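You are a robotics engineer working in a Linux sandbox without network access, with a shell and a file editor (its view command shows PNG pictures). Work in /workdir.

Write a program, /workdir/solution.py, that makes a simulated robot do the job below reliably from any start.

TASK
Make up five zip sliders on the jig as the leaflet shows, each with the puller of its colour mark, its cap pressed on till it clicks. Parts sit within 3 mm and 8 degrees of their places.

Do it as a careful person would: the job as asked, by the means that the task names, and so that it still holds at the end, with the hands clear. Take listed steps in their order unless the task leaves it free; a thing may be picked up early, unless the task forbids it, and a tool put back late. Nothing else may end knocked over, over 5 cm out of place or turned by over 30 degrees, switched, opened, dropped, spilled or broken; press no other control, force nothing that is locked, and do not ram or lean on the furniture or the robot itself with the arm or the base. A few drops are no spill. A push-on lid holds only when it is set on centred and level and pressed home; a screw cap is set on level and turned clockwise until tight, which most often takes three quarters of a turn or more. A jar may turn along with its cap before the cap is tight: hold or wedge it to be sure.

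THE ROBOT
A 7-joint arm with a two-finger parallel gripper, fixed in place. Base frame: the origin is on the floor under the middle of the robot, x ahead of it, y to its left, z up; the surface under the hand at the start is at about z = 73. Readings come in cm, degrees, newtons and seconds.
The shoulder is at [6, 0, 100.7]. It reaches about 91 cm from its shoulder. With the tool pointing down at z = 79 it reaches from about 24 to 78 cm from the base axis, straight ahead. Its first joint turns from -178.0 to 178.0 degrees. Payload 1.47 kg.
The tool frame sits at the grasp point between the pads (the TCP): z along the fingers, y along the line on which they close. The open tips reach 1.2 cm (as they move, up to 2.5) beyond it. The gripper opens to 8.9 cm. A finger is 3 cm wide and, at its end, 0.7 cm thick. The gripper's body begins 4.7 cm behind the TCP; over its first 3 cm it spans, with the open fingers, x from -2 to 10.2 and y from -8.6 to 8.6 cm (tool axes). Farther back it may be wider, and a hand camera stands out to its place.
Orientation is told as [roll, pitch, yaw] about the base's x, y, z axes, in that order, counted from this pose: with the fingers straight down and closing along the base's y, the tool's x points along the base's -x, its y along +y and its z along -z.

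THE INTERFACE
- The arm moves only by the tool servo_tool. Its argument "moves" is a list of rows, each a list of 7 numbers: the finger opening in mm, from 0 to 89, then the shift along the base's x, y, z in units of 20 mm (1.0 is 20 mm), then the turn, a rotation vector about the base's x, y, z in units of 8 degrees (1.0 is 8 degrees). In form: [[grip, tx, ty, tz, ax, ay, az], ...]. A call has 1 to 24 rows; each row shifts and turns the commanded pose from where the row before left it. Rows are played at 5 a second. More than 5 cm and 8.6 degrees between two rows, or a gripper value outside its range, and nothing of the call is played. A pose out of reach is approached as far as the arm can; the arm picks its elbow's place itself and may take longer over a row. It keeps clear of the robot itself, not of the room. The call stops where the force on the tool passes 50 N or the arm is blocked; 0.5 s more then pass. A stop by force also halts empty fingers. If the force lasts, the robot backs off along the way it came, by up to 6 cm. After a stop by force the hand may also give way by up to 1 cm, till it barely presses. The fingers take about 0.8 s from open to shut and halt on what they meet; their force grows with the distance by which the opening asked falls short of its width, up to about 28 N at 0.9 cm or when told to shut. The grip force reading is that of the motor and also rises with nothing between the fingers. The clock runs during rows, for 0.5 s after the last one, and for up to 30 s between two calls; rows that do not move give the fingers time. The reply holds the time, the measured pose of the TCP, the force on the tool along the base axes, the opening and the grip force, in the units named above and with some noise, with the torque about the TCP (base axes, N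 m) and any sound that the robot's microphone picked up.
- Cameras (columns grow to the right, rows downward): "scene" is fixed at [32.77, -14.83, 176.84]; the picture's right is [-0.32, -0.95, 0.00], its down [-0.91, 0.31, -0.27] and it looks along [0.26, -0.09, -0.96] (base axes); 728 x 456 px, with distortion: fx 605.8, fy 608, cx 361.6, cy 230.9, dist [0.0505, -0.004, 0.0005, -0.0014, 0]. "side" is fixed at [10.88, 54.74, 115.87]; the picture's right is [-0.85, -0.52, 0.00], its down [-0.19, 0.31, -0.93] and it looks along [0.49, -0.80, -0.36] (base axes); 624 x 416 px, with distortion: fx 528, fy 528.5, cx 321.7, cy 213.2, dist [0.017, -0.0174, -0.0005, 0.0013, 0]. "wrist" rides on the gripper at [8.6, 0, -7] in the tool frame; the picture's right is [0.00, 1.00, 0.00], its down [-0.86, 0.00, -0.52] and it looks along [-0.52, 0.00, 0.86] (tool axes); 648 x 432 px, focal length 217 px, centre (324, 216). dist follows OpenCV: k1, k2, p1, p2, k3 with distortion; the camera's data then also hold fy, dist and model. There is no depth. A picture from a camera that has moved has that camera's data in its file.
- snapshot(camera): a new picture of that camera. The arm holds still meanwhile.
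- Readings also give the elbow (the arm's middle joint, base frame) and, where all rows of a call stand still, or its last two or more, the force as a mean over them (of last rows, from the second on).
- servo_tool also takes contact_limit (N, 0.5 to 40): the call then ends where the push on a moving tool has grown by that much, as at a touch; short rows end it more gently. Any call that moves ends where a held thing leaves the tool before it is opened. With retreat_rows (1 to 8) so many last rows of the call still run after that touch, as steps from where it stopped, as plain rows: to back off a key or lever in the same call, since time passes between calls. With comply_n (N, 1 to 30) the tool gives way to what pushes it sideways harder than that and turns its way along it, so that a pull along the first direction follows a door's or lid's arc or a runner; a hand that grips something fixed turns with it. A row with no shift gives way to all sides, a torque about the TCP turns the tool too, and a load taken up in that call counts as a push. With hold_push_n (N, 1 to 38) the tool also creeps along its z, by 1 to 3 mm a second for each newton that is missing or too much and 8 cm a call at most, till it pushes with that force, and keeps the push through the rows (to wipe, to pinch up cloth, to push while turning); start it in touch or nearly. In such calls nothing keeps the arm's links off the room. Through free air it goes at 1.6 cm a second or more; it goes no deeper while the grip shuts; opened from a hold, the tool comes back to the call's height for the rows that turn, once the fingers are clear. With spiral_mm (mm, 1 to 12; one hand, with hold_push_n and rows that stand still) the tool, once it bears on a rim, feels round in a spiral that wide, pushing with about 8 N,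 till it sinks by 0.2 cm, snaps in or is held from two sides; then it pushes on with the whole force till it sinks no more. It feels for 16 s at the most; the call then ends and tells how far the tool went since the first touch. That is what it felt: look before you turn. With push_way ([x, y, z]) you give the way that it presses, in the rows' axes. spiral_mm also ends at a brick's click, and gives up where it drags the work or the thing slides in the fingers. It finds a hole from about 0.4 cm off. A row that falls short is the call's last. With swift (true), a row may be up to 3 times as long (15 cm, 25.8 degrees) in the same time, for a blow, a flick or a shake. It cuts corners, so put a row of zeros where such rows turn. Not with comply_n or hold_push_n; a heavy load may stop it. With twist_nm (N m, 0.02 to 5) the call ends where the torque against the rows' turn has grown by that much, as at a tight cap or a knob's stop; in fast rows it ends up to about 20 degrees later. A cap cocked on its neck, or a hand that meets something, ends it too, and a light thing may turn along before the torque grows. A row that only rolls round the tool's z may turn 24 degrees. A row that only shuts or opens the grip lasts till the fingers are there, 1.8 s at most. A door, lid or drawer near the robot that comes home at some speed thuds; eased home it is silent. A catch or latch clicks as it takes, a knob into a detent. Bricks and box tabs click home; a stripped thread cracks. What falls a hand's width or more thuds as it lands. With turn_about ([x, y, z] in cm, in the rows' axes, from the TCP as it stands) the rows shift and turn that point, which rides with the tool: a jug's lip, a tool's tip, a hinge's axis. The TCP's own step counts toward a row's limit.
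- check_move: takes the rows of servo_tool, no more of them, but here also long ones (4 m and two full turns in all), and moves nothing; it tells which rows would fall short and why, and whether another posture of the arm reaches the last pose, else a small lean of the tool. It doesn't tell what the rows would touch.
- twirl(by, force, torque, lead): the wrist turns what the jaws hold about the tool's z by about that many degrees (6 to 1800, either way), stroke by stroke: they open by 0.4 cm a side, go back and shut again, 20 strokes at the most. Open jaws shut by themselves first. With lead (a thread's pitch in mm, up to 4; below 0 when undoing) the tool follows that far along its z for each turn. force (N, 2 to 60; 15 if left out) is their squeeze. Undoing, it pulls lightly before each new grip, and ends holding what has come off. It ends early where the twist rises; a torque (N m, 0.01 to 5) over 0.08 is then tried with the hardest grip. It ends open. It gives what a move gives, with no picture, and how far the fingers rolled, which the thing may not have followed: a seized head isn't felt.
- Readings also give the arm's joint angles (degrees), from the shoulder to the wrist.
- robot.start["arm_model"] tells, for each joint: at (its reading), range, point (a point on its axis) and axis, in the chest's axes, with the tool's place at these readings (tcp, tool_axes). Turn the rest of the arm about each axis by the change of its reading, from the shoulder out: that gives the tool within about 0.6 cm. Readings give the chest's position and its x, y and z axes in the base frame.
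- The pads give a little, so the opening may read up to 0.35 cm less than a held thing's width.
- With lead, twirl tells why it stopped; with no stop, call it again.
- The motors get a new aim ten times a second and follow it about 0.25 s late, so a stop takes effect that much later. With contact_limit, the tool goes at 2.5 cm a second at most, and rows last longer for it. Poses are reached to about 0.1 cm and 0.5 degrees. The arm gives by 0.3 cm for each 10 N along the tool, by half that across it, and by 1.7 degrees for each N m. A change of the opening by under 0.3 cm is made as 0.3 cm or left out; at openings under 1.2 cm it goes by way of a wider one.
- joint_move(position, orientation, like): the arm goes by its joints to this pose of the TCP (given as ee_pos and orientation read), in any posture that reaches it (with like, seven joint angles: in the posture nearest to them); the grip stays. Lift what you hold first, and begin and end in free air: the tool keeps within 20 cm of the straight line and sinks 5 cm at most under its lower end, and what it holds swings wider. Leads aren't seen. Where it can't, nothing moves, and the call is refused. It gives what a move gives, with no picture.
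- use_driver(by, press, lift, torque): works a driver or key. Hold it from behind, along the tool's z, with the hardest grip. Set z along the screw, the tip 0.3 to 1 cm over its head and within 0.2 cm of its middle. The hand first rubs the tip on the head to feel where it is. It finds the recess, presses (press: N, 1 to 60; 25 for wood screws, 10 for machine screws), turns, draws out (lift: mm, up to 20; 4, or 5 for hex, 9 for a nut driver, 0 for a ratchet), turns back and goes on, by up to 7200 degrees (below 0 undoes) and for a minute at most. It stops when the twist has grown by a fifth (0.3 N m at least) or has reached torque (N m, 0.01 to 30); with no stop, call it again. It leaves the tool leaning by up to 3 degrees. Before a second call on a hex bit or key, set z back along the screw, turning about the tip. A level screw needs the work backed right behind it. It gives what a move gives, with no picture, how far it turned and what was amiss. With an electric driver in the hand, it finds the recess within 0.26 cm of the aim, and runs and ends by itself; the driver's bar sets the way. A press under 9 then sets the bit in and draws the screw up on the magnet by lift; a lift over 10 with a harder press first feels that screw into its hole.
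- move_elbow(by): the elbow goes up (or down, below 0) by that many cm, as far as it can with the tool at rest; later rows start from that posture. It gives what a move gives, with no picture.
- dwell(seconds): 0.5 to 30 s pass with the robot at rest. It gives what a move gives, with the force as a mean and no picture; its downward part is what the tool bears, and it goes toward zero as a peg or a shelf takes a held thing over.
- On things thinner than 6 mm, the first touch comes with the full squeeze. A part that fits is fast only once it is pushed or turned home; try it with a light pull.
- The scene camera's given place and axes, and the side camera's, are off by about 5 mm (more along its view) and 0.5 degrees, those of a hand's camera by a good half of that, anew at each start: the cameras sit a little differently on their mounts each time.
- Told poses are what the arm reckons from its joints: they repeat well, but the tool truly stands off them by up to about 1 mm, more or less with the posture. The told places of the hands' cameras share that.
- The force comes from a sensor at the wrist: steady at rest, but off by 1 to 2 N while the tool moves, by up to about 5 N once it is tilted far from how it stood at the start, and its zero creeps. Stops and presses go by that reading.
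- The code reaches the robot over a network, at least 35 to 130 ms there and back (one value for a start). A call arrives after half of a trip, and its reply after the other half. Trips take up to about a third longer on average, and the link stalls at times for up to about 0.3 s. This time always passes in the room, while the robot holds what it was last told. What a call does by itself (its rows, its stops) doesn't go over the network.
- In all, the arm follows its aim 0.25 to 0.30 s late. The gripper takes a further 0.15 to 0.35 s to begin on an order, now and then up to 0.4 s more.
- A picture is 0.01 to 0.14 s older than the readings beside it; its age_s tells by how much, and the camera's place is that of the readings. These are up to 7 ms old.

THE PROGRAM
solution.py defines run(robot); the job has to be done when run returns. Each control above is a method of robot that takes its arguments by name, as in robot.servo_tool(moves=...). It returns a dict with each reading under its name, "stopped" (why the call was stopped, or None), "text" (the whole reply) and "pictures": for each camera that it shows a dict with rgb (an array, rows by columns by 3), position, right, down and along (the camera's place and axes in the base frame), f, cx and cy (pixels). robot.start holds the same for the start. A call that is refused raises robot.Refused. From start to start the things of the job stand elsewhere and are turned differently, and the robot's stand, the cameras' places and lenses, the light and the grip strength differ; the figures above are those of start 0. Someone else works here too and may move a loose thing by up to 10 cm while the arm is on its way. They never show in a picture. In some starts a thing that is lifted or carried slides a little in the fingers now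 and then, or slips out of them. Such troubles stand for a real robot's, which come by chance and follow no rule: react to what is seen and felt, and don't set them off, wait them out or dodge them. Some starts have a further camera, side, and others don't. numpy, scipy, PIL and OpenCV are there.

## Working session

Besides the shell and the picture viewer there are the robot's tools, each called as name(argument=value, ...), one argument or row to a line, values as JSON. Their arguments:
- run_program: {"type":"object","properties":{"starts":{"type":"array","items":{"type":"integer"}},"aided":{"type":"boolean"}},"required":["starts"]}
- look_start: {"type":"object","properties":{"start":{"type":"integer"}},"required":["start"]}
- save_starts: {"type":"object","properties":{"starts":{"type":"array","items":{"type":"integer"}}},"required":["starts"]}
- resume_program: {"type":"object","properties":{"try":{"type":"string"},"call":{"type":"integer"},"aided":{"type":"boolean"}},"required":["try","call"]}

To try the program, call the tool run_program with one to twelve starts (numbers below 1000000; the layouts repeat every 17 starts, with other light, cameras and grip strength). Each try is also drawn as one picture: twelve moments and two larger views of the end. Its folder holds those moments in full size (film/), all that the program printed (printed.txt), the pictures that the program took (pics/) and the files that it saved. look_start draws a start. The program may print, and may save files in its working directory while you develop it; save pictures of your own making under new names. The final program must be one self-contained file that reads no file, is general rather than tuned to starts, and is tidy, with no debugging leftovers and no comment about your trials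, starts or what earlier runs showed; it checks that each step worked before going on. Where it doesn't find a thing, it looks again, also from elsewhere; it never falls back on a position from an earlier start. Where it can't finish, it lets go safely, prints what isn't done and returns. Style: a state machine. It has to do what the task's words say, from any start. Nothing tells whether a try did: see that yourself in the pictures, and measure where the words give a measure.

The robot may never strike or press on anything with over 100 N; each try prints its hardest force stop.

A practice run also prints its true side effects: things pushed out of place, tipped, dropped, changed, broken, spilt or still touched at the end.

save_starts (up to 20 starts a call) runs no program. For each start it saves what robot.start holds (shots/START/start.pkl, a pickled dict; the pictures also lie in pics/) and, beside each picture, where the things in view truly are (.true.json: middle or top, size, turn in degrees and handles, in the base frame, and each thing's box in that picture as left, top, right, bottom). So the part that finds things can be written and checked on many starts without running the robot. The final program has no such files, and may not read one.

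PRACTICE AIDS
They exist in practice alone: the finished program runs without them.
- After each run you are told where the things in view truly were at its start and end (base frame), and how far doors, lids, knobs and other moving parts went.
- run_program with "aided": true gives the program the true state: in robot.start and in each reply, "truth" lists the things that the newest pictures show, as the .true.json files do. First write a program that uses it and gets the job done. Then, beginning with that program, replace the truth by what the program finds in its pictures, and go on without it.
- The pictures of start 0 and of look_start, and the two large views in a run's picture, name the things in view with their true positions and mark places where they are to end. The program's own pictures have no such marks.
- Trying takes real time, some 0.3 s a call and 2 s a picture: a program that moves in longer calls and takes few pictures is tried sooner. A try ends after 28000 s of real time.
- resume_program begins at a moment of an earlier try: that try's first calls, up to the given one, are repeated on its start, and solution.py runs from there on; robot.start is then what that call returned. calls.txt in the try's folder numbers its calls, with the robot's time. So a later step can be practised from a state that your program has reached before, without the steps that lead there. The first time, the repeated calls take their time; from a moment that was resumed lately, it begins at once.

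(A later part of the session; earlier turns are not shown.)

View /workdir/v/a.png

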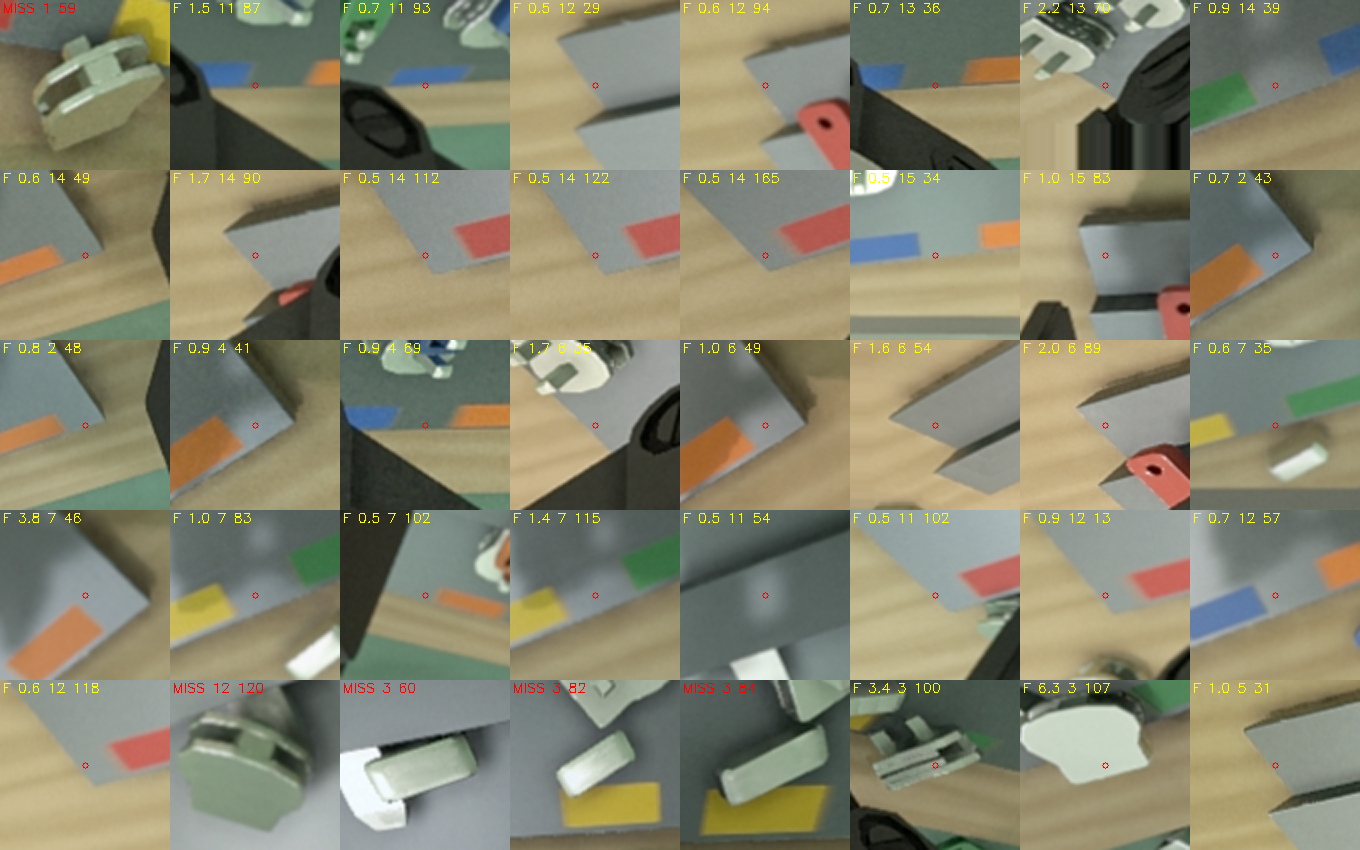

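```bash
cd /workdir; ls; wc -l src/*; cat build.sh mk.sh; cat src/a_head.py src/b_shapes.py
```

```text
bench.pkl
build.sh
cal0.npy
cal1.py
cases
collect1.py
crops.pkl
dev.py
dr.py
drops.py
ds.py
e1.py
ed.py
ef.py
ev.py
fits.pkl
fits2.pkl
geo.py
lib0.py
lib1.py
lk.py
m1.py
m2.py
mk.sh
mkcases.py
mont.py
mounts.pkl
off.py
pics
runs
shots
show.py
slides.py
slips.py
sol.py
solution.py
sp.py
src
start0
t1.py
t10.py
t11.py
t12.py
t13.py
t14.py
t15.py
t16.py
t17.py
t18.py
t19.py
t2.py
t20.py
t21.py
t22.py
t23.py
t24.py
t3.py
t4.py
t5.py
t6.py
t7.py
t8.py
t9.py
tr.py
v
x1.py
  126 src/a_head.py
  128 src/b_shapes.py
  195 src/c_view.py
   86 src/d_find.py
  270 src/e_bench.py
  259 src/f_plan.py
  136 src/g_hand.py
  568 src/h_job.py
 1768 total
#!/bin/bash
cd /workdir; cat src/[a-z]_*.py > sol.py
#!/bin/bash
cd /workdir; ./build.sh; cat sol.py dev.py > solution.py; python -m pyflakes sol.py 2>/dev/null; python -c "import sol"
"""Make up five zip sliders on the jig, in the leaflet's order: sliders, pullers, caps.

Everything is found with the wrist camera, which is first calibrated on the jig. Lengths are
in cm and angles in degrees; a pose is a 4 x 4 matrix in the base frame.
"""
import copy
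import enum
import itertools
import math
from dataclasses import dataclass, field

import cv2
import numpy as np
from scipy.spatial.transform import Rotation

# The bench. The jig's frame lies in the middle of its plate's top, with x toward the bar.
TABLE_Z = 73.0
BOARD_HALF, BOARD_HEIGHT = (13.0, 37.5), 0.9
PLATE_HALF, PLATE_HEIGHT = (6.5, 14.5), 0.8
BAR_FRONT, BAR_REAR, BAR_HEIGHT = 1.35, 3.7, 1.0
TONGUE_TIP, TONGUE_HALF, TONGUE_HEIGHT = -0.74, 0.7, 0.67
MARK_X, MARK_HALF = (-6.30, -5.02), 1.574
STATION_Y = [5.627 * k for k in (2, 1, 0, -1, -2)]
RAIL_X, RAIL_Y, RAIL_HALF, RAIL_HEIGHT = (-9.0, -5.37, 2.0, 5.6), -27.0, (0.3, 9.2), 0.7
LEAFLET_HALF, LEAFLET_FOOT, LEAFLET_SLOPE = 21.0, 0.62, 1.73

# The parts. Each has its frame in the middle of its underside, with x toward the bar.
KINDS = ('slider', 'puller', 'cap')
HALF = {'slider': (1.6, 1.25), 'puller': (2.65, 0.8), 'cap': (1.23, 0.52)}
HEIGHT = {'slider': 1.0, 'puller': 0.4, 'cap': 0.9}
LUG_X, LUG_TOP = (0.70, -0.62), 1.8
WINDOW_X, HOLE_X = -1.73, 2.0
SLIDER_X = BAR_FRONT - HALF['slider'][0]
STAGE_X = -3.9
SEAT = {'slider': (SLIDER_X, 0.0, 0.0),
        'puller': (SLIDER_X + LUG_X[0] - WINDOW_X, 0.0, HEIGHT['slider']),
        'cap': (SLIDER_X + np.mean(LUG_X), 0.0, HEIGHT['slider'] + HEIGHT['puller'])}

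# The hand, in the tool's frame.
TIP = 2.48
PAD_HALF = 1.5
CAMERA = np.array([8.6, 0.0, -7.0])
WIDE_OPEN = 8.9
ROLL_PITCH = 62
HEADROOM = 1.0
SHOULDER = np.array([6.0, 0.0, 100.7])
UPPER_ARM, FOREARM, FOREARM_DIP, ARM_REACH = 29.77, 35.12, 12.75, 63.5
WRIST_BEHIND, WRIST_ASIDE, WRIST_BEND, WRIST_TURN = 24.7, 7.6, 17, 170

UP = np.array([0.0, 0.0, 1.0])


# ---------------------------------------------------------------- geometry

def turn(axis, degrees):
    return Rotation.from_euler(axis, degrees, degrees=True).as_matrix()


def spin(vector):
    """The rotation about a vector by its length in degrees."""
    return Rotation.from_rotvec(vector, degrees=True).as_matrix()


def pose(place=(0.0, 0.0, 0.0), rotation=None):
    result = np.eye(4)
    result[:3, 3] = place
    if rotation is not None:
        result[:3, :3] = rotation
    return result


def inverse(frame):
    return pose(-frame[:3, 3] @ frame[:3, :3], frame[:3, :3].T)


def carry(frame, points):
    """Points given in a frame, in the axes that the frame itself is given in."""
    return np.asarray(points, float) @ frame[:3, :3].T + frame[:3, 3]


def unit(vectors):
    vectors = np.asarray(vectors, float)
    return vectors / (np.linalg.norm(vectors, axis=-1, keepdims=True) + 1e-12)


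def angle(a, b):
    return math.degrees(math.acos(np.clip(unit(a) @ unit(b), -1.0, 1.0)))


def align(a, b):
    """The least rotation that brings direction a onto direction b."""
    return spin(unit(np.cross(a, b)) * angle(a, b))


def heading(vector):
    return math.degrees(math.atan2(vector[1], vector[0]))


def wrap(degrees):
    return (degrees + 180.0) % 360.0 - 180.0


def bearing(place):
    """The direction in which the arm points to reach a place."""
    return heading(np.asarray(place[:2]) - SHOULDER[:2])


def apart(a, b):
    return math.hypot(a[0] - b[0], a[1] - b[1])


def distance(a, b):
    """How far two poses differ, with ten degrees counting as a centimetre."""
    turned = Rotation.from_matrix(a[:3, :3] @ b[:3, :3].T).magnitude()
    return max(np.linalg.norm(a[:3, 3] - b[:3, 3]), math.degrees(turned) / 10)


def lattice(*axes):
    return np.stack(np.meshgrid(*axes, indexing='ij'), -1).reshape(-1, len(axes)).astype(float)


def hand_down(facing, pitch=0.0):
    """The tool pointing down with its camera toward a heading; pitch raises the camera."""
    return turn('z', facing) @ turn('y', -pitch) @ np.diag([1.0, -1.0, -1.0])


# ---------------------------------------------------------------- shapes

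def rounded(half_x, half_y, radius, z, x=0.0, y=0.0):
    """A rectangle with rounded corners, anticlockwise."""
    ring = []
    for k, (sx, sy) in enumerate(((1, 1), (-1, 1), (-1, -1), (1, -1))):
        for a in np.radians(90 * k + np.array([0, 45, 90] if radius else [0])):
            ring.append((x + sx * (half_x - radius) + radius * math.cos(a),
                         y + sy * (half_y - radius) + radius * math.sin(a), z))
    return np.array(ring)


def mirrored(half, z, y=0.0):
    """A closed outline from its left half, given front to rear."""
    return np.array([(a, y + b, z) for a, b in half] + [(a, y - b, z) for a, b in half[::-1]])


class Shape:
    """Points along a thing's edges, with the normals of the faces to their left and right.

    A shiny edge shows where just one of its faces mirrors the ceiling. A plain edge shows as
    any change of colour while its left face is in view. The core is a box within the thing,
    given by two corners, that hides the edges behind it.
    """

    def __init__(self, spacing, core=None):
        self.spacing, self.core = spacing, core
        self.table = np.zeros((0, 15))

    points = property(lambda self: self.table[:, 0:3])
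    along = property(lambda self: self.table[:, 3:6])
    left = property(lambda self: self.table[:, 6:9])
    right = property(lambda self: self.table[:, 9:12])
    length = property(lambda self: self.table[:, 12])
    shiny = property(lambda self: self.table[:, 13])
    plain = property(lambda self: self.table[:, 14])

    def hidden(self, eye):
        if self.core is None:
            return np.zeros(len(self.table), bool)
        crossings = (np.array(self.core)[:, None] - self.points) / (eye - self.points + 1e-9)
        return np.maximum(crossings.min(0).max(1), 0) < crossings.max(0).min(1)

    def edge(self, a, b, left=UP, right=None, shiny=0.0, plain=0.0, trim=0.0):
        a, b = np.asarray(a, float), np.asarray(b, float)
        way, length = unit(b - a), np.linalg.norm(b - a) - 2 * trim
        count = max(1, round(length / self.spacing))
        right = -np.asarray(left) if right is None else right
        rows = [[*(a + way * (trim + length * (k + 0.5) / count)), *way, *left, *right,
                 length / count, shiny, plain] for k in range(count)]
        self.table = np.vstack([self.table, rows])

    def outline(self, ring, face=UP, walled=False, **kind):
        for a, b in zip(ring, np.roll(ring, -1, 0)):
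            self.edge(a, b, face, unit(np.cross(b - a, face)) if walled else None, **kind)

    def body(self, bottom, top, **kind):
        """A convex-walled body between two rings with equally many corners."""
        walls = unit(np.cross(np.roll(bottom, -1, 0) - bottom, top - bottom))
        for k in range(len(bottom)):
            self.edge(bottom[k - 1], bottom[k], walls[k - 1], -UP, **kind)
            self.edge(bottom[k], top[k], walls[k - 1], walls[k], **kind)
            self.edge(top[k - 1], top[k], UP, walls[k - 1], **kind)


def jig_shape():
    shape = Shape(0.45)
    tongue = [(1.1, TONGUE_HALF, TONGUE_HEIGHT), (-0.23, TONGUE_HALF, TONGUE_HEIGHT),
              (TONGUE_TIP, 0.43, 0.55)]
    for y in STATION_Y:
        shape.outline(rounded((MARK_X[1] - MARK_X[0]) / 2, MARK_HALF, 0, 0, np.mean(MARK_X), y),
                      plain=1.0, trim=0.2)
        rim = np.array(tongue + [(a, -b, c) for a, b, c in tongue[::-1]]) + (0, y, 0)
        for a, b in zip(rim, rim[1:]):
            shape.edge(a, b, plain=1.0, trim=0.08)
    shape.outline(rounded(*PLATE_HALF, 0, 0), walled=True, plain=0.3, trim=0.5)
    return shape


def board_shape():
    shape = Shape(1.5)
    shape.outline(rounded(*BOARD_HALF, 0, 0), walled=True, plain=1.0, trim=0.5)
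    return shape


def leaflet_shape():
    shape = Shape(1.0)
    corners = [(10 / LEAFLET_SLOPE, LEAFLET_HALF, 10), (0, LEAFLET_HALF, 0),
               (0, -LEAFLET_HALF, 0), (10 / LEAFLET_SLOPE, -LEAFLET_HALF, 10)]
    for a, b in zip(corners, corners[1:]):
        shape.edge(a, b, unit((-LEAFLET_SLOPE, 0, 1)), plain=1.0, trim=0.5)
    return shape


def slider_shape():
    shape = Shape(0.25, core=((-1.3, -0.92, 0.05), (1.55, 0.92, 0.95)))
    half = [(HALF['slider'][0], 0.95), (0.5, 0.95), (-0.32, 1.25), (-0.8, 1.25), (-1.36, 0.98),
            (-HALF['slider'][0], 0.3)]
    shape.body(mirrored(half, 0.0), mirrored(half, HEIGHT['slider']), shiny=1.0)
    for x in LUG_X:
        shape.outline(rounded(0.17, 0.16, 0, LUG_TOP, x), plain=0.5)
        shape.body(rounded(0.25, 0.24, 0, HEIGHT['slider'], x), rounded(0.23, 0.22, 0, LUG_TOP, x), shiny=0.5)
    return shape


def puller_shape():
    shape = Shape(0.25)
    shape.outline(rounded(*HALF['puller'], 0.4, HEIGHT['puller']), walled=True, plain=1.0)
    foot = rounded(*HALF['puller'], 0.4, 0.0)
    for a, b in zip(foot, np.roll(foot, -1, 0)):
        shape.edge(a, b, unit(np.cross(b - a, UP)), -UP, plain=0.8)
    shape.outline(rounded(0.5, 0.45, 0, HEIGHT['puller'], WINDOW_X)[::-1], walled=True, plain=1.5)
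    shape.outline(rounded(0.28, 0.28, 0.27, HEIGHT['puller'], HOLE_X)[::-1], walled=True, plain=1.0)
    return shape


def cap_shape():
    shape = Shape(0.2)
    shape.body(rounded(*HALF['cap'], 0, 0.0), rounded(1.19, 0.46, 0, HEIGHT['cap']), shiny=1.0, trim=0.12)
    shape.outline(rounded(0.99, 0.33, 0, 0.0), face=-UP, plain=1.0, trim=0.05)
    return shape


JIG, BOARD, LEAFLET = jig_shape(), board_shape(), leaflet_shape()
SHAPES = {'slider': slider_shape(), 'puller': puller_shape(), 'cap': cap_shape()}
BODIES = {kind: np.vstack([shape.points, shape.points * (1, 1, 0)]) for kind, shape in SHAPES.items()}
```

```bash
cd /workdir; cat src/c_view.py src/d_find.py
```

```text
# ---------------------------------------------------------------- pictures

def tip_length(opening):
    """How far the finger tips reach beyond the TCP; they draw back as they open."""
    return float(np.interp(opening, [2.5, 4.0, 6.0, WIDE_OPEN], [TIP, 2.4, 2.1, 1.2]))


def hand_outline(opening):
    """Convex pieces, in the tool's frame, that cover what the camera sees of the hand."""
    tip, inner = tip_length(opening), opening / 2
    pieces = [lattice([-2.5, 2.5], [-5.5, 5.5], [-4.3, -6.0])]
    for side in (1, -1):
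        pieces += [piece * (1, side, 1) for piece in (
            lattice([-PAD_HALF, PAD_HALF], [inner, inner + 0.7], [tip, tip - 1.4]),
            lattice([-PAD_HALF, PAD_HALF], [inner, inner + 1.35], [tip - 1.4, tip - 5.0]),
            np.vstack([lattice([-1.5, 1.7], [inner + 0.4, inner + 2.0], [tip - 3.3]),
                       lattice([-1.5, 1.9], [1.0, 4.0 + 0.3 * inner], [-4.0])]))]
    return pieces


class View:
    """A wrist picture, with the pose and opening of the hand as it was taken."""

    def __init__(self, picture, hand, opening, mount):
        self.rgb = picture['rgb'].astype(np.float32)
        self.metal = np.minimum(self.rgb[..., 0], self.rgb[..., 2])
        u, _, vt = np.linalg.svd(np.array([picture[k] for k in ('right', 'down', 'along')]).T)
        self.told = pose(picture['position'], u @ vt)
        self.focal = picture['f']
        self.centre = np.array([picture['cx'], picture['cy']]) - 0.5
        self.hand, self.opening = hand, opening
        self.remount(mount)

    def remount(self, mount):
        self.frame = self.told @ mount
        self.eye = self.frame[:3, 3]
        clear = np.zeros(self.metal.shape, np.uint8)
        clear[4:-4, 4:-4] = 1
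        for piece in hand_outline(self.opening):
            hull = cv2.convexHull(np.int32(self.project(carry(self.hand, piece)).round()))
            cv2.fillConvexPoly(clear, hull, 0)
        margin = 9 if self.opening > 5 else 1
        self.clear = cv2.erode(clear, np.ones((margin, margin), np.uint8)).astype(np.float32)

    def without(self, blocks, depth=0.4, margin=0.15):
        """The same picture with what some boxes cover left out."""
        other = copy.copy(self)
        other.clear = self.clear.copy()
        for frame, half_x, half_y in blocks:
            x, y = half_x + margin, half_y + margin
            corners = self.project(carry(frame, lattice([-x, x], [-y, y], [0.05, -depth])))
            cv2.fillConvexPoly(other.clear, cv2.convexHull(np.int32(corners.round())), 0)
        return other

    def project(self, points, frame=None):
        frame = self.frame if frame is None else frame
        local = (points - frame[:3, 3]) @ frame[:3, :3]
        return self.centre + self.focal * local[..., :2] / np.maximum(local[..., 2:], 0.5)

    @staticmethod
    def sample(image, pixels):
        grid = np.float32(pixels).reshape(-1, pixels.shape[-2], 2)
        values = cv2.remap(image, grid, None, cv2.INTER_LINEAR, borderMode=cv2.BORDER_REPLICATE)
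        return values.reshape(pixels.shape[:-1] + image.shape[2:])

    def flatten(self, points):
        """The colours at a grid of places, and where these are in view."""
        pixels = self.project(points)
        return self.sample(self.rgb, pixels), self.sample(self.clear, pixels) > 0.99

    def expect(self, shape, place):
        """A shape's edge points in this picture: pixels, leftward normals and two weights.

        The first weight is signed, for edges with a bright side; the second is for plain edges.
        """
        points, rotation = carry(place, shape.points), place[:3, :3]
        pixels = self.project(points)
        step = (self.project(points + 0.01 * shape.along @ rotation.T) - pixels) / 0.01
        normals = unit(step[:, ::-1] * (1, -1))
        rays = unit(points - self.eye)
        seen, bright = [], []
        for face in (shape.left @ rotation.T, shape.right @ rotation.T):
            facing = -(rays * face).sum(1)
            seen.append(np.clip(facing / 0.15, 0, 1))
            bright.append(seen[-1] * np.clip((rays[:, 2] + 2 * facing * face[:, 2]) / 0.3, 0, 1))
        size = (shape.length * np.linalg.norm(step, axis=1) * self.sample(self.clear, pixels)
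                * np.linalg.norm(place[:3, 3] - self.eye) / self.focal)
        size[shape.hidden(carry(inverse(place), self.eye))] = 0
        return (pixels, normals, size * shape.shiny * (bright[0] - bright[1]),
                size * shape.plain * seen[0] * (1 - 0.6 * seen[1]))

    def edges(self, shape, place, reach):
        """Search across each expected edge, by up to reach pixels, for the real one."""
        pixels, normals, shiny, plain = self.expect(shape, place)
        index = np.flatnonzero(np.maximum(abs(shiny), plain) > 0.01)
        if not len(index):
            return Edges(index, pixels[index], normals[index], *np.zeros((3, 0)))
        pixels, normals, shiny, plain = pixels[index], normals[index], shiny[index], plain[index]
        offsets = np.arange(-reach - 1.5, reach + 1.51, 0.25)
        line = pixels[:, None] + offsets[:, None] * normals[:, None]
        sideways = (normals[:, ::-1] * (1, -1))[:, None]
        colour = sum(self.sample(self.rgb, line + k * sideways) for k in (-1, 0, 1)) / 3
        metal = np.minimum(colour[..., 0], colour[..., 2])
        rise = np.where((abs(shiny) > plain)[:, None],
                        np.sign(shiny)[:, None] * (metal[:, 6:] - metal[:, :-6]),
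                        np.linalg.norm(colour[:, 6:] - colour[:, :-6], axis=2) / 1.5)
        offsets, rows = offsets[3:-3], np.arange(len(index))
        best = np.argmax(rise * np.exp(-0.5 * (offsets / reach) ** 2), 1)
        peak = np.maximum(rise[rows, best], 0)
        mass = np.maximum(rise - 0.6 * peak[:, None], 0) * (abs(offsets - offsets[best, None]) <= 1.5)
        shift = (mass * offsets).sum(1) / (mass.sum(1) + 1e-6)
        strength = peak ** 2 / (peak ** 2 + (6 + 0.06 * metal.mean(1)) ** 2)
        return Edges(index, pixels + shift[:, None] * normals, normals, shift, strength,
                     np.maximum(abs(shiny), plain))


@dataclass
class Edges:
    index: np.ndarray
    pixels: np.ndarray
    normals: np.ndarray
    shift: np.ndarray
    strength: np.ndarray
    weight: np.ndarray


# ---------------------------------------------------------------- fitting shapes to pictures

LEVEL = (1, 1, 0, 0, 0, 10)
LEVEL_ANY_HEIGHT = (1, 1, 1, 0, 0, 10)
ANY_POSE = (1, 1, 1, 10, 10, 10)


def nudged(place, change, axes):
    """A pose shifted and turned about its own origin, along the given axes."""
    return pose(place[:3, 3] + axes @ change[:3], spin(axes @ change[3:6]) @ place[:3, :3])


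def refine(shape, place, views, freedom, reaches=(4, 3, 2, 2), axes=np.eye(3), mount=None):
    """Pull a shape onto the edges in the pictures; freedom scales each shift and turn.

    Given a mount, the camera's place on the hand is fitted too, and both are returned.
    """
    scale = np.r_[freedom, (0.5, 0.5, 0.5, 0.7, 0.7, 0.7) if mount is not None else np.zeros(6)]
    free = np.flatnonzero(scale)
    state = np.zeros(12)

    def unpack(values):
        values = values * scale
        return (nudged(place, values[:6], axes),
                None if mount is None else nudged(mount, values[6:], np.eye(3)))

    def misses(values):
        at, camera = unpack(values)
        points = carry(at, shape.points)
        return np.concatenate([
            ((view.project(points[e.index], None if camera is None else view.told @ camera)
              - e.pixels) * e.normals).sum(1) for view, e in zip(views, found)])

    for reach in reaches:
        found = [view.edges(shape, unpack(state)[0], reach) for view in views]
        weight = 8 * np.concatenate([e.weight * e.strength for e in found])
        miss = misses(state)
        slope = np.stack([(misses(state + 1e-3 * np.eye(12)[k]) - miss) / 1e-3 for k in free], 1)
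        step = np.zeros(len(free))
        for _ in range(4):
            trust = weight / (1 + ((miss + slope @ step) / (0.3 * reach)) ** 2)
            step = -np.linalg.solve(slope.T * trust @ slope + np.eye(len(free)),
                                    slope.T * trust @ miss + state[free])
        state[free] += step
        if mount is not None:
            for view in views:
                view.remount(unpack(state)[1])
    return unpack(state)[0] if mount is None else unpack(state)


def support(shape, place, views):
    """How much of a shape's edge length the pictures show, and how much they should."""
    found = [view.edges(shape, place, 2) for view in views]
    shown = sum((e.weight * e.strength / (1 + (e.shift / 1.2) ** 2)).sum() for e in found)
    return shown / len(views), sum(e.weight.sum() for e in found) / len(views) + 1e-6


def match(shape, place, views):
    shown, expected = support(shape, place, views)
    return shown / expected


def best_fit(shape, guesses, views, freedom, axes=np.eye(3)):
    """The best of the fits begun at several guesses, with its match; the first guess is favoured."""
    places = [refine(shape, guess, views, freedom, (3, 2, 2), axes) for guess in guesses]
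    fits = [(place, match(shape, place, views)) for place in places]
    return max(fits, key=lambda fit: fit[1] - 0.04 * distance(fit[0], guesses[0]))


# ---------------------------------------------------------------- finding things

def plan_grid(frame, half_x, half_y, scale):
    """Places on a frame's xy plane, scale to the cm: rows run along x and columns along y."""
    xs, ys = (np.arange(-half, half, 1 / scale) for half in (half_x, half_y))
    return carry(frame, lattice(xs, ys, [0])).reshape(len(xs), len(ys), 3)


def disc(diameter):
    size = int(diameter) | 1
    return cv2.getStructuringElement(cv2.MORPH_ELLIPSE, (size, size))


def chroma(rgb):
    """Colour without brightness: red against green, and yellow against blue."""
    red, green, blue = np.moveaxis(np.log(rgb + 12), -1, 0)
    return np.stack([(red - green) * 0.87, (red + green) / 2 - blue], -1)


def woodiness(rgb):
    return np.clip(np.log((rgb[..., 0] + 12) / (rgb[..., 2] + 12)) / 0.4, 0, 1)


def blobs(mask, least):
    count, labels, stats, _ = cv2.connectedComponentsWithStats(np.uint8(mask))
    return [labels == k for k in range(1, count) if stats[k, cv2.CC_STAT_AREA] >= least]


def long_axis(points):
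    """The frame of the smallest rectangle round some places, with x along its longer side."""
    (x, y), (a, b), degrees = cv2.minAreaRect(np.float32(points[:, :2]))
    return pose((x, y, points[0, 2]), turn('z', degrees + (90 if b > a else 0))), max(a, b), min(a, b)


def find_jig(view):
    """The jig, as a grey plate amid wood that has the marks and tongues; None if not seen."""
    scale = 3
    grid = plan_grid(pose((58, 0, TABLE_Z + BOARD_HEIGHT + PLATE_HEIGHT)), 42, 66, scale)
    rgb, seen = view.flatten(grid)
    wood = np.float32(np.where(seen, woodiness(rgb), 0.5))
    patch, guesses = plan_grid(pose(), 19, 19, scale), []
    for yaw in range(-90, 90, 3):
        beyond = (abs(patch @ turn('z', yaw))[..., :2] - PLATE_HALF).max(-1)
        plate, rim = beyond < 0, (beyond >= 0) & (beyond < 3)
        _, score, _, (column, row) = cv2.minMaxLoc(
            cv2.filter2D(wood, -1, np.float32(rim / rim.sum() - plate / plate.sum())))
        guesses.append((score, yaw, row, column))
    _, yaw, row, column = max(guesses)
    fits = [refine(JIG, pose(grid[row, column], turn('z', yaw + half_turn)), [view],
                   LEVEL_ANY_HEIGHT, (6, 5, 4, 3, 2, 2)) for half_turn in (0, 180)]
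    best = max(fits, key=lambda fit: match(JIG, fit, [view]))
    return best if match(JIG, best, [view]) > 0.45 else None


def find_board(views, jig):
    grid = plan_grid(jig @ pose((0, 0, -PLATE_HEIGHT)), 26, 60, 3)
    flat = [view.flatten(grid) for view in views]
    wood = sum(woodiness(rgb) * seen for rgb, seen in flat) > 0.6 * sum(seen for _, seen in flat)
    wood = cv2.morphologyEx(np.uint8(wood), cv2.MORPH_OPEN, np.ones((7, 7), np.uint8))
    near_jig = np.linalg.norm(grid - jig[:3, 3], axis=-1) < 20
    frame = long_axis(grid[max(blobs(wood, 1), key=lambda blob: (blob & near_jig).sum())])[0]
    frame = frame @ pose(rotation=turn('z', 90 if frame[:3, 1] @ jig[:3, 0] > 0 else -90))
    return refine(BOARD, frame, views, LEVEL, (8, 6, 4, 3, 2))


def find_leaflet(view, board):
    """The middle of the leaflet's lower edge, with x pointing away from the board, or None."""
    grid = plan_grid(board @ pose((24, 0, LEAFLET_FOOT - BOARD_HEIGHT)), 11, 45, 4)
    rgb, seen = view.flatten(grid)
    metal = np.minimum(rgb[..., 0], rgb[..., 2])
    paper = np.uint8(seen & (metal > 1.45 * np.median(metal[2:8][seen[2:8]])))
    paper = cv2.morphologyEx(paper, cv2.MORPH_CLOSE, disc(3))
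    sheets = blobs(cv2.morphologyEx(paper, cv2.MORPH_OPEN, np.ones((9, 15), np.uint8)), 1500)
    if not sheets:
        return None
    sheet = max(sheets, key=np.sum)
    columns = np.flatnonzero(sheet.any(0))
    front = grid[sheet.argmax(0)[columns], columns]
    front = front[abs((front - np.median(front, 0)) @ board[:3, 0]) < 2.5]
    dx, dy, x, y = cv2.fitLine(np.float32(front[:, :2]), cv2.DIST_L1, 0, 0.01, 0.01).ravel()
    inward = np.array([dy, -dx, 0]) * np.sign(np.array([dy, -dx]) @ board[:2, 0])
    front = front[abs((front - (x, y, 0)) @ inward) < 0.5]
    guess = pose((front[0] + front[-1]) / 2, turn('z', heading(inward)))
    return refine(LEAFLET, guess, [view], LEVEL, (8, 6, 4, 3, 2))
```

```bash
cd /workdir; cat src/e_bench.py
```

```text
@dataclass
class Bench:
    """Where the fixtures stand, and so how high the ground is at any place."""
    jig: np.ndarray
    board: np.ndarray
    leaflet: np.ndarray
    fitted: list = field(default_factory=lambda: [{} for _ in STATION_Y])

    def station(self, number):
        return self.jig @ pose((0, STATION_Y[number], 0))

    def missing(self):
        """The parts still to be fitted, as (kind, station), in the leaflet's order."""
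        return [(kind, k) for kind in KINDS for k, parts in enumerate(self.fitted) if kind not in parts]

    def tongue_in(self, fit):
        """The number of the station whose tongue is inside a slider, or None."""
        for number, parts in enumerate(self.fitted):
            place = inverse(self.station(number)) @ fit.place
            if (fit.kind == 'slider' and not parts and fit.upright and abs(heading(place[:3, 0])) < 25
                    and TONGUE_TIP - HALF['slider'][0] < place[0, 3] < 0 and abs(place[1, 3]) < 0.7):
                return number
        return None

    def marks(self):
        return self.jig @ pose((MARK_X[0], 0, 0)), MARK_X[1] - MARK_X[0], PLATE_HALF[1]

    def fitted_blocks(self, number, kinds=KINDS):
        """The boxes round the parts on a station, whose poses are kept in the station's frame."""
        return [(self.station(number) @ place @ pose((0, 0, HEIGHT[kind])), *HALF[kind])
                for kind, place in self.fitted[number].items() if kind in kinds]

    def assemblies(self):
        lugs = [(self.station(k) @ parts['slider'] @ pose((0, 0, LUG_TOP)), 1.0, 0.25)
                for k, parts in enumerate(self.fitted) if 'slider' in parts]
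        return [block for k in range(len(STATION_Y)) for block in self.fitted_blocks(k)] + lugs

    def tongues(self):
        tongue = pose(((BAR_FRONT + TONGUE_TIP) / 2, 0, TONGUE_HEIGHT))
        return [(self.station(k) @ tongue, (BAR_FRONT - TONGUE_TIP) / 2, TONGUE_HALF)
                for k in range(len(STATION_Y))]

    def blocks(self):
        """Boxes as (frame on the top face, half length, half width)."""
        bar = self.jig @ pose(((BAR_FRONT + BAR_REAR) / 2, 0, BAR_HEIGHT))
        return ([(self.board, *BOARD_HALF), (self.jig, *PLATE_HALF),
                 (bar, (BAR_REAR - BAR_FRONT) / 2, PLATE_HALF[1]), *self.tongues()]
                + [(self.board @ pose((x, RAIL_Y, RAIL_HEIGHT)), *RAIL_HALF) for x in RAIL_X])

    def bare(self, view):
        """A picture with the tongues and the fitted parts left out."""
        return view.without(self.tongues(), TONGUE_HEIGHT, 0.2).without(self.assemblies(), 1.0, 0.25)

    def height(self, points, margin=0.0, extra=()):
        points = np.asarray(points, float)
        top = np.full(points.shape[:-1], self.board[2, 3] - BOARD_HEIGHT)
        local = carry(inverse(self.leaflet), points)
        behind = local[..., 0] + margin
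        top = np.where((behind > 0) & (abs(local[..., 1]) < LEAFLET_HALF + 0.3 + margin),
                       top + LEAFLET_FOOT + 0.1 + LEAFLET_SLOPE * np.minimum(behind, 16), top)
        plan = points[..., :2].reshape(-1, 2)
        middle, spread = (plan.min(0) + plan.max(0)) / 2, np.linalg.norm(np.ptp(plan, axis=0)) / 2
        for block in [*self.blocks(), *extra]:
            if within(block, middle, spread + margin):
                top = np.where(within(block, points, margin), np.maximum(top, block[0][2, 3]), top)
        return top


def within(block, points, margin=0.0):
    frame, half_x, half_y = block
    local = (points[..., :2] - frame[:2, 3]) @ frame[:2, :2]
    return (abs(local[..., 0]) < half_x + margin) & (abs(local[..., 1]) < half_y + margin)


def ground_picture(view, bench, region, scale):
    """A region as seen from above: its places, their colours, and where the ground is in view."""
    grid = plan_grid(*region, scale)
    grid[..., 2] = np.minimum(bench.height(grid), bench.jig[2, 3] + BAR_HEIGHT)
    rgb, seen = view.flatten(grid)
    behind, beside, _ = np.moveaxis(carry(inverse(bench.leaflet), grid), -1, 0)
    seen &= (behind < -0.5) | (abs(beside) > 40 + 1.5 * behind)
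    return grid, cv2.GaussianBlur(rgb, (0, 0), 0.8), seen


def ground_colours(bench, grid, colour, seen):
    """The usual colours of the board and of the mat, as far as they are in view."""
    board, plate = (within(block, grid) for block in bench.blocks()[:2])
    return [np.median(colour[side], 0) for side in (seen & board & ~plate, seen & ~board)
            if side.sum() > 500]


def spots(view, grid, mask, scale, areas):
    """The patches of a mask as (place, area), taken to stand a little above the ground."""
    mask = cv2.morphologyEx(np.uint8(mask), cv2.MORPH_OPEN, disc(3))
    found = []
    for blob in blobs(cv2.morphologyEx(mask, cv2.MORPH_CLOSE, disc(5)), areas[0] * scale ** 2):
        place = grid[blob].mean(0)
        place += (view.eye - place) * 0.9 / (view.eye[2] - place[2])
        if blob.sum() < areas[1] * scale ** 2:
            found.append((place, blob.sum() / scale ** 2))
    return found


def metal_spots(view, bench, region, ignore):
    """Patches of bare metal on the mat, the board or the jig."""
    scale = 8
    grid, rgb, seen = ground_picture(bench.bare(view), bench, region, scale)
    _, plate, bar = bench.blocks()[:3]
    for block in ignore:
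        seen &= ~within(block, grid, 0.7)
    shine, colour = np.log(np.minimum(rgb[..., 0], rgb[..., 2]) + 12), chroma(rgb)
    behind_bar = within(bar, grid + (view.eye - grid) * (bar[0][2, 3] - grid[..., 2:])
                        / (view.eye[2] - grid[..., 2:]), 0.4)
    metal = seen & ~within(plate, grid, 0.7) & ~behind_bar
    for usual in ground_colours(bench, grid, colour, seen):
        metal &= colour @ usual < 0.62 * usual @ usual
    metal &= cv2.morphologyEx(shine, cv2.MORPH_TOPHAT, disc(3.6 * scale)) > 0.2
    for face in (within(plate, grid, -0.3) & ~within(bar, grid, 0.7), within(bar, grid, -0.3)):
        plain = face & seen & ~within(bench.marks(), grid, 0.3)
        floor = cv2.erode(np.where(plain, shine, 9).astype(np.float32), disc(3.2 * scale))
        floor = cv2.dilate(np.where(plain, floor, 0).astype(np.float32), disc(3.6 * scale))
        metal |= face & seen & (floor > 0) & (shine > floor + 0.35)
        if plain.any():
            tint = colour - np.median(colour[plain], 0)
            metal |= plain & (tint[..., 1] > 0.14) & (tint[..., 0] < 0.05)
    return spots(view, grid, metal, scale, (0.45, 20))


def colour_of(points, views):
    """The colour at some places, from the view in which glare washes it out least."""
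    seen = [view.flatten(points[None]) for view in views]
    return max((np.median(chroma(rgb[clear]), 0) for rgb, clear in seen if clear.mean() > 0.5),
               key=np.linalg.norm, default=np.zeros(2))


def mark_colours(views, bench):
    patch = lattice(np.mean(MARK_X) + np.linspace(-0.3, 0.3, 3), np.linspace(-1, 1, 5), [0])
    return np.array([colour_of(carry(bench.station(k), patch), views) for k in range(len(STATION_Y))])


def likest(colour, marks):
    """Which mark a colour is most like, by hue."""
    return np.argmax(unit(colour * (2.5, 1)) @ unit(marks * (2.5, 1)).T, -1)


def puller_spots(view, bench, region, marks, number):
    """Patches of one mark's colour, other than the mark itself."""
    scale = 6
    grid, rgb, seen = ground_picture(view, bench, region, scale)
    colour = chroma(rgb)
    mask = seen & (likest(colour, marks) == number) & (rgb.max(2) > 30)
    mask &= ~within((bench.station(number) @ pose((np.mean(MARK_X), 0, 0)), 0.9, 1.9), grid)
    for usual in [np.zeros(2), *ground_colours(bench, grid, colour, seen)]:
        gap = marks[number] - usual
        mask &= (colour - usual) @ gap > 0.4 * gap @ gap
    return spots(view, grid, mask, scale, (2.0, 18))


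# ---------------------------------------------------------------- a close look at a part

@dataclass
class Fit:
    kind: str
    place: np.ndarray
    flat: bool
    merit: float
    match: float

    @property
    def middle(self):
        return carry(self.place, (0, 0, HEIGHT[self.kind] / 2))

    @property
    def upright(self):
        return self.flat and self.place[2, 2] > 0.9

    def block(self):
        points = carry(self.place, BODIES[self.kind])
        frame, length, width = long_axis(points)
        frame[2, 3] = points[:, 2].max()
        return frame, length / 2, width / 2


# How a part may lie on level ground, with the span of headings that then look different.
WAYS_TO_LIE = {'slider': [(np.eye(3), 360), (turn('x', 180), 360)]
               + [(turn('xy', (side * roll, pitch)), 360) for side in (1, -1)
                  for roll, pitch in ((90, 9), (143, 5))]
               + [(turn('y', pitch), 360) for pitch in (90, -90, 138, -138)],
               'puller': [(np.eye(3), 360)],
               'cap': [(np.eye(3), 180), (turn('x', 180), 180), (turn('y', 90), 90)]}


def resting(kind, rotation, middle, ground):
    """The pose of a part with its middle over a place and its lowest point on the ground."""
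    points = BODIES[kind] @ rotation.T
    return pose((*(middle[:2] - (points.min(0) + points.max(0))[:2] / 2), ground - points[:, 2].min()),
                rotation)


def stances(kind, near, bench):
    """How a part may rest near a place, as (lean, height of the ground, freedom of the fit)."""
    ring = np.array([turn('z', a)[:, 0] for a in range(0, 360, 15)])
    around = np.concatenate([near + share * ring * (3.0 if kind == 'puller' else 1.9)
                             for share in (0.5, 1.0)])
    ground = np.minimum(bench.height(around, 0, bench.assemblies()), bench.jig[2, 3] + 2.5)
    levels = np.unique(ground.round(2))
    found = [(np.eye(3), level, LEVEL) for level in levels]
    if len(levels) > 1:
        hinge = unit(np.cross((ground - ground.mean()) @ (around - near), UP))
        found += [(spin(hinge * tilt), levels[0], ANY_POSE)
                  for tilt in ((10, 20) if kind == 'puller' else (16, 30, 44))]
        found += [(spin(hinge * 10), level, ANY_POSE) for level in levels[1:-1]]
    return found


def slopes(view, kind):
    """Which way the picture brightens at each pixel, scaled to under one."""
    image = np.log(view.metal + 12) if kind != 'puller' else -np.linalg.norm(chroma(view.rgb), axis=2)
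    slope = np.stack(np.gradient(cv2.GaussianBlur(image, (0, 0), 1.6))[::-1], -1)
    return slope / (np.linalg.norm(slope, axis=2, keepdims=True) + 0.05)


def locate(kind, near, views, bench):
    """The pose of a part near a place: a coarse search of ways to rest, the best then refined."""
    shape = SHAPES[kind]
    shifts = lattice(*[np.linspace(-1.35, 1.35, 19)] * 2, [0])
    views = [bench.bare(view) for view in views]
    images = [(view, slopes(view, kind), view.project(near + shifts) - view.project(near))
              for view in views]

    def best_shift(guess):
        score = np.zeros(len(shifts))
        for view, slope, move in images:
            pixels, normals, shiny, plain = view.expect(shape, guess)
            weight = plain if kind == 'puller' else shiny
            lit = abs(weight) > 0.02
            if lit.any():
                rise = (view.sample(slope, pixels[lit] + move[:, None]) * normals[lit]).sum(2)
                score += (abs(rise) if kind == 'puller' else rise) @ weight[lit] - 0.2 * abs(weight).sum()
        return score.max(), pose(shifts[score.argmax()]) @ guess

    guesses = []
    for (lying, span), (lean, level, freedom) in itertools.product(WAYS_TO_LIE[kind],
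                                                                   stances(kind, near, bench)):
        turns = [best_shift(resting(kind, lean @ turn('z', yaw) @ lying, near, level))
                 for yaw in range(0, span, 6 if kind == 'puller' else 12)]
        turns.sort(key=lambda guess: -guess[0])
        guesses += [(score, guess, freedom) for score, guess in turns[:4 if kind == 'puller' else 2]]
    least = max(guess[0] for guess in guesses)
    fits = []
    for score, guess, freedom in guesses:
        if score >= least - 0.5 * abs(least):
            flat = freedom != ANY_POSE and (kind != 'slider' or guess[2, 2] > 0.99)
            place = refine(shape, guess, views, LEVEL if flat else ANY_POSE)
            shown, expected = support(shape, place, views)
            merit = shown - 0.4 * expected + flat * max(0.7, 0.08 * expected)
            fits.append(Fit(kind, place, flat, merit, shown / expected))
    return max(fits, key=lambda fit: fit.merit)


def hollowness(place, side, views):
    """How much darker the upper half of a cap's side wall is than the lower: high if it is open."""
    outward = place[:3, 1] * side
    view = max(views, key=lambda view: unit(view.eye - place[:3, 3]) @ outward)
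    wall = lattice(np.linspace(0.15, 0.8, 14), [HALF['cap'][1] * side], np.linspace(-0.7, 0.7, 12))
    rgb, _ = view.flatten(carry(place, wall[:, ::-1]).reshape(14, 12, 3))
    light = np.log(rgb.mean((1, 2)) + 8)
    return (np.maximum.accumulate(light) - light).max()
```

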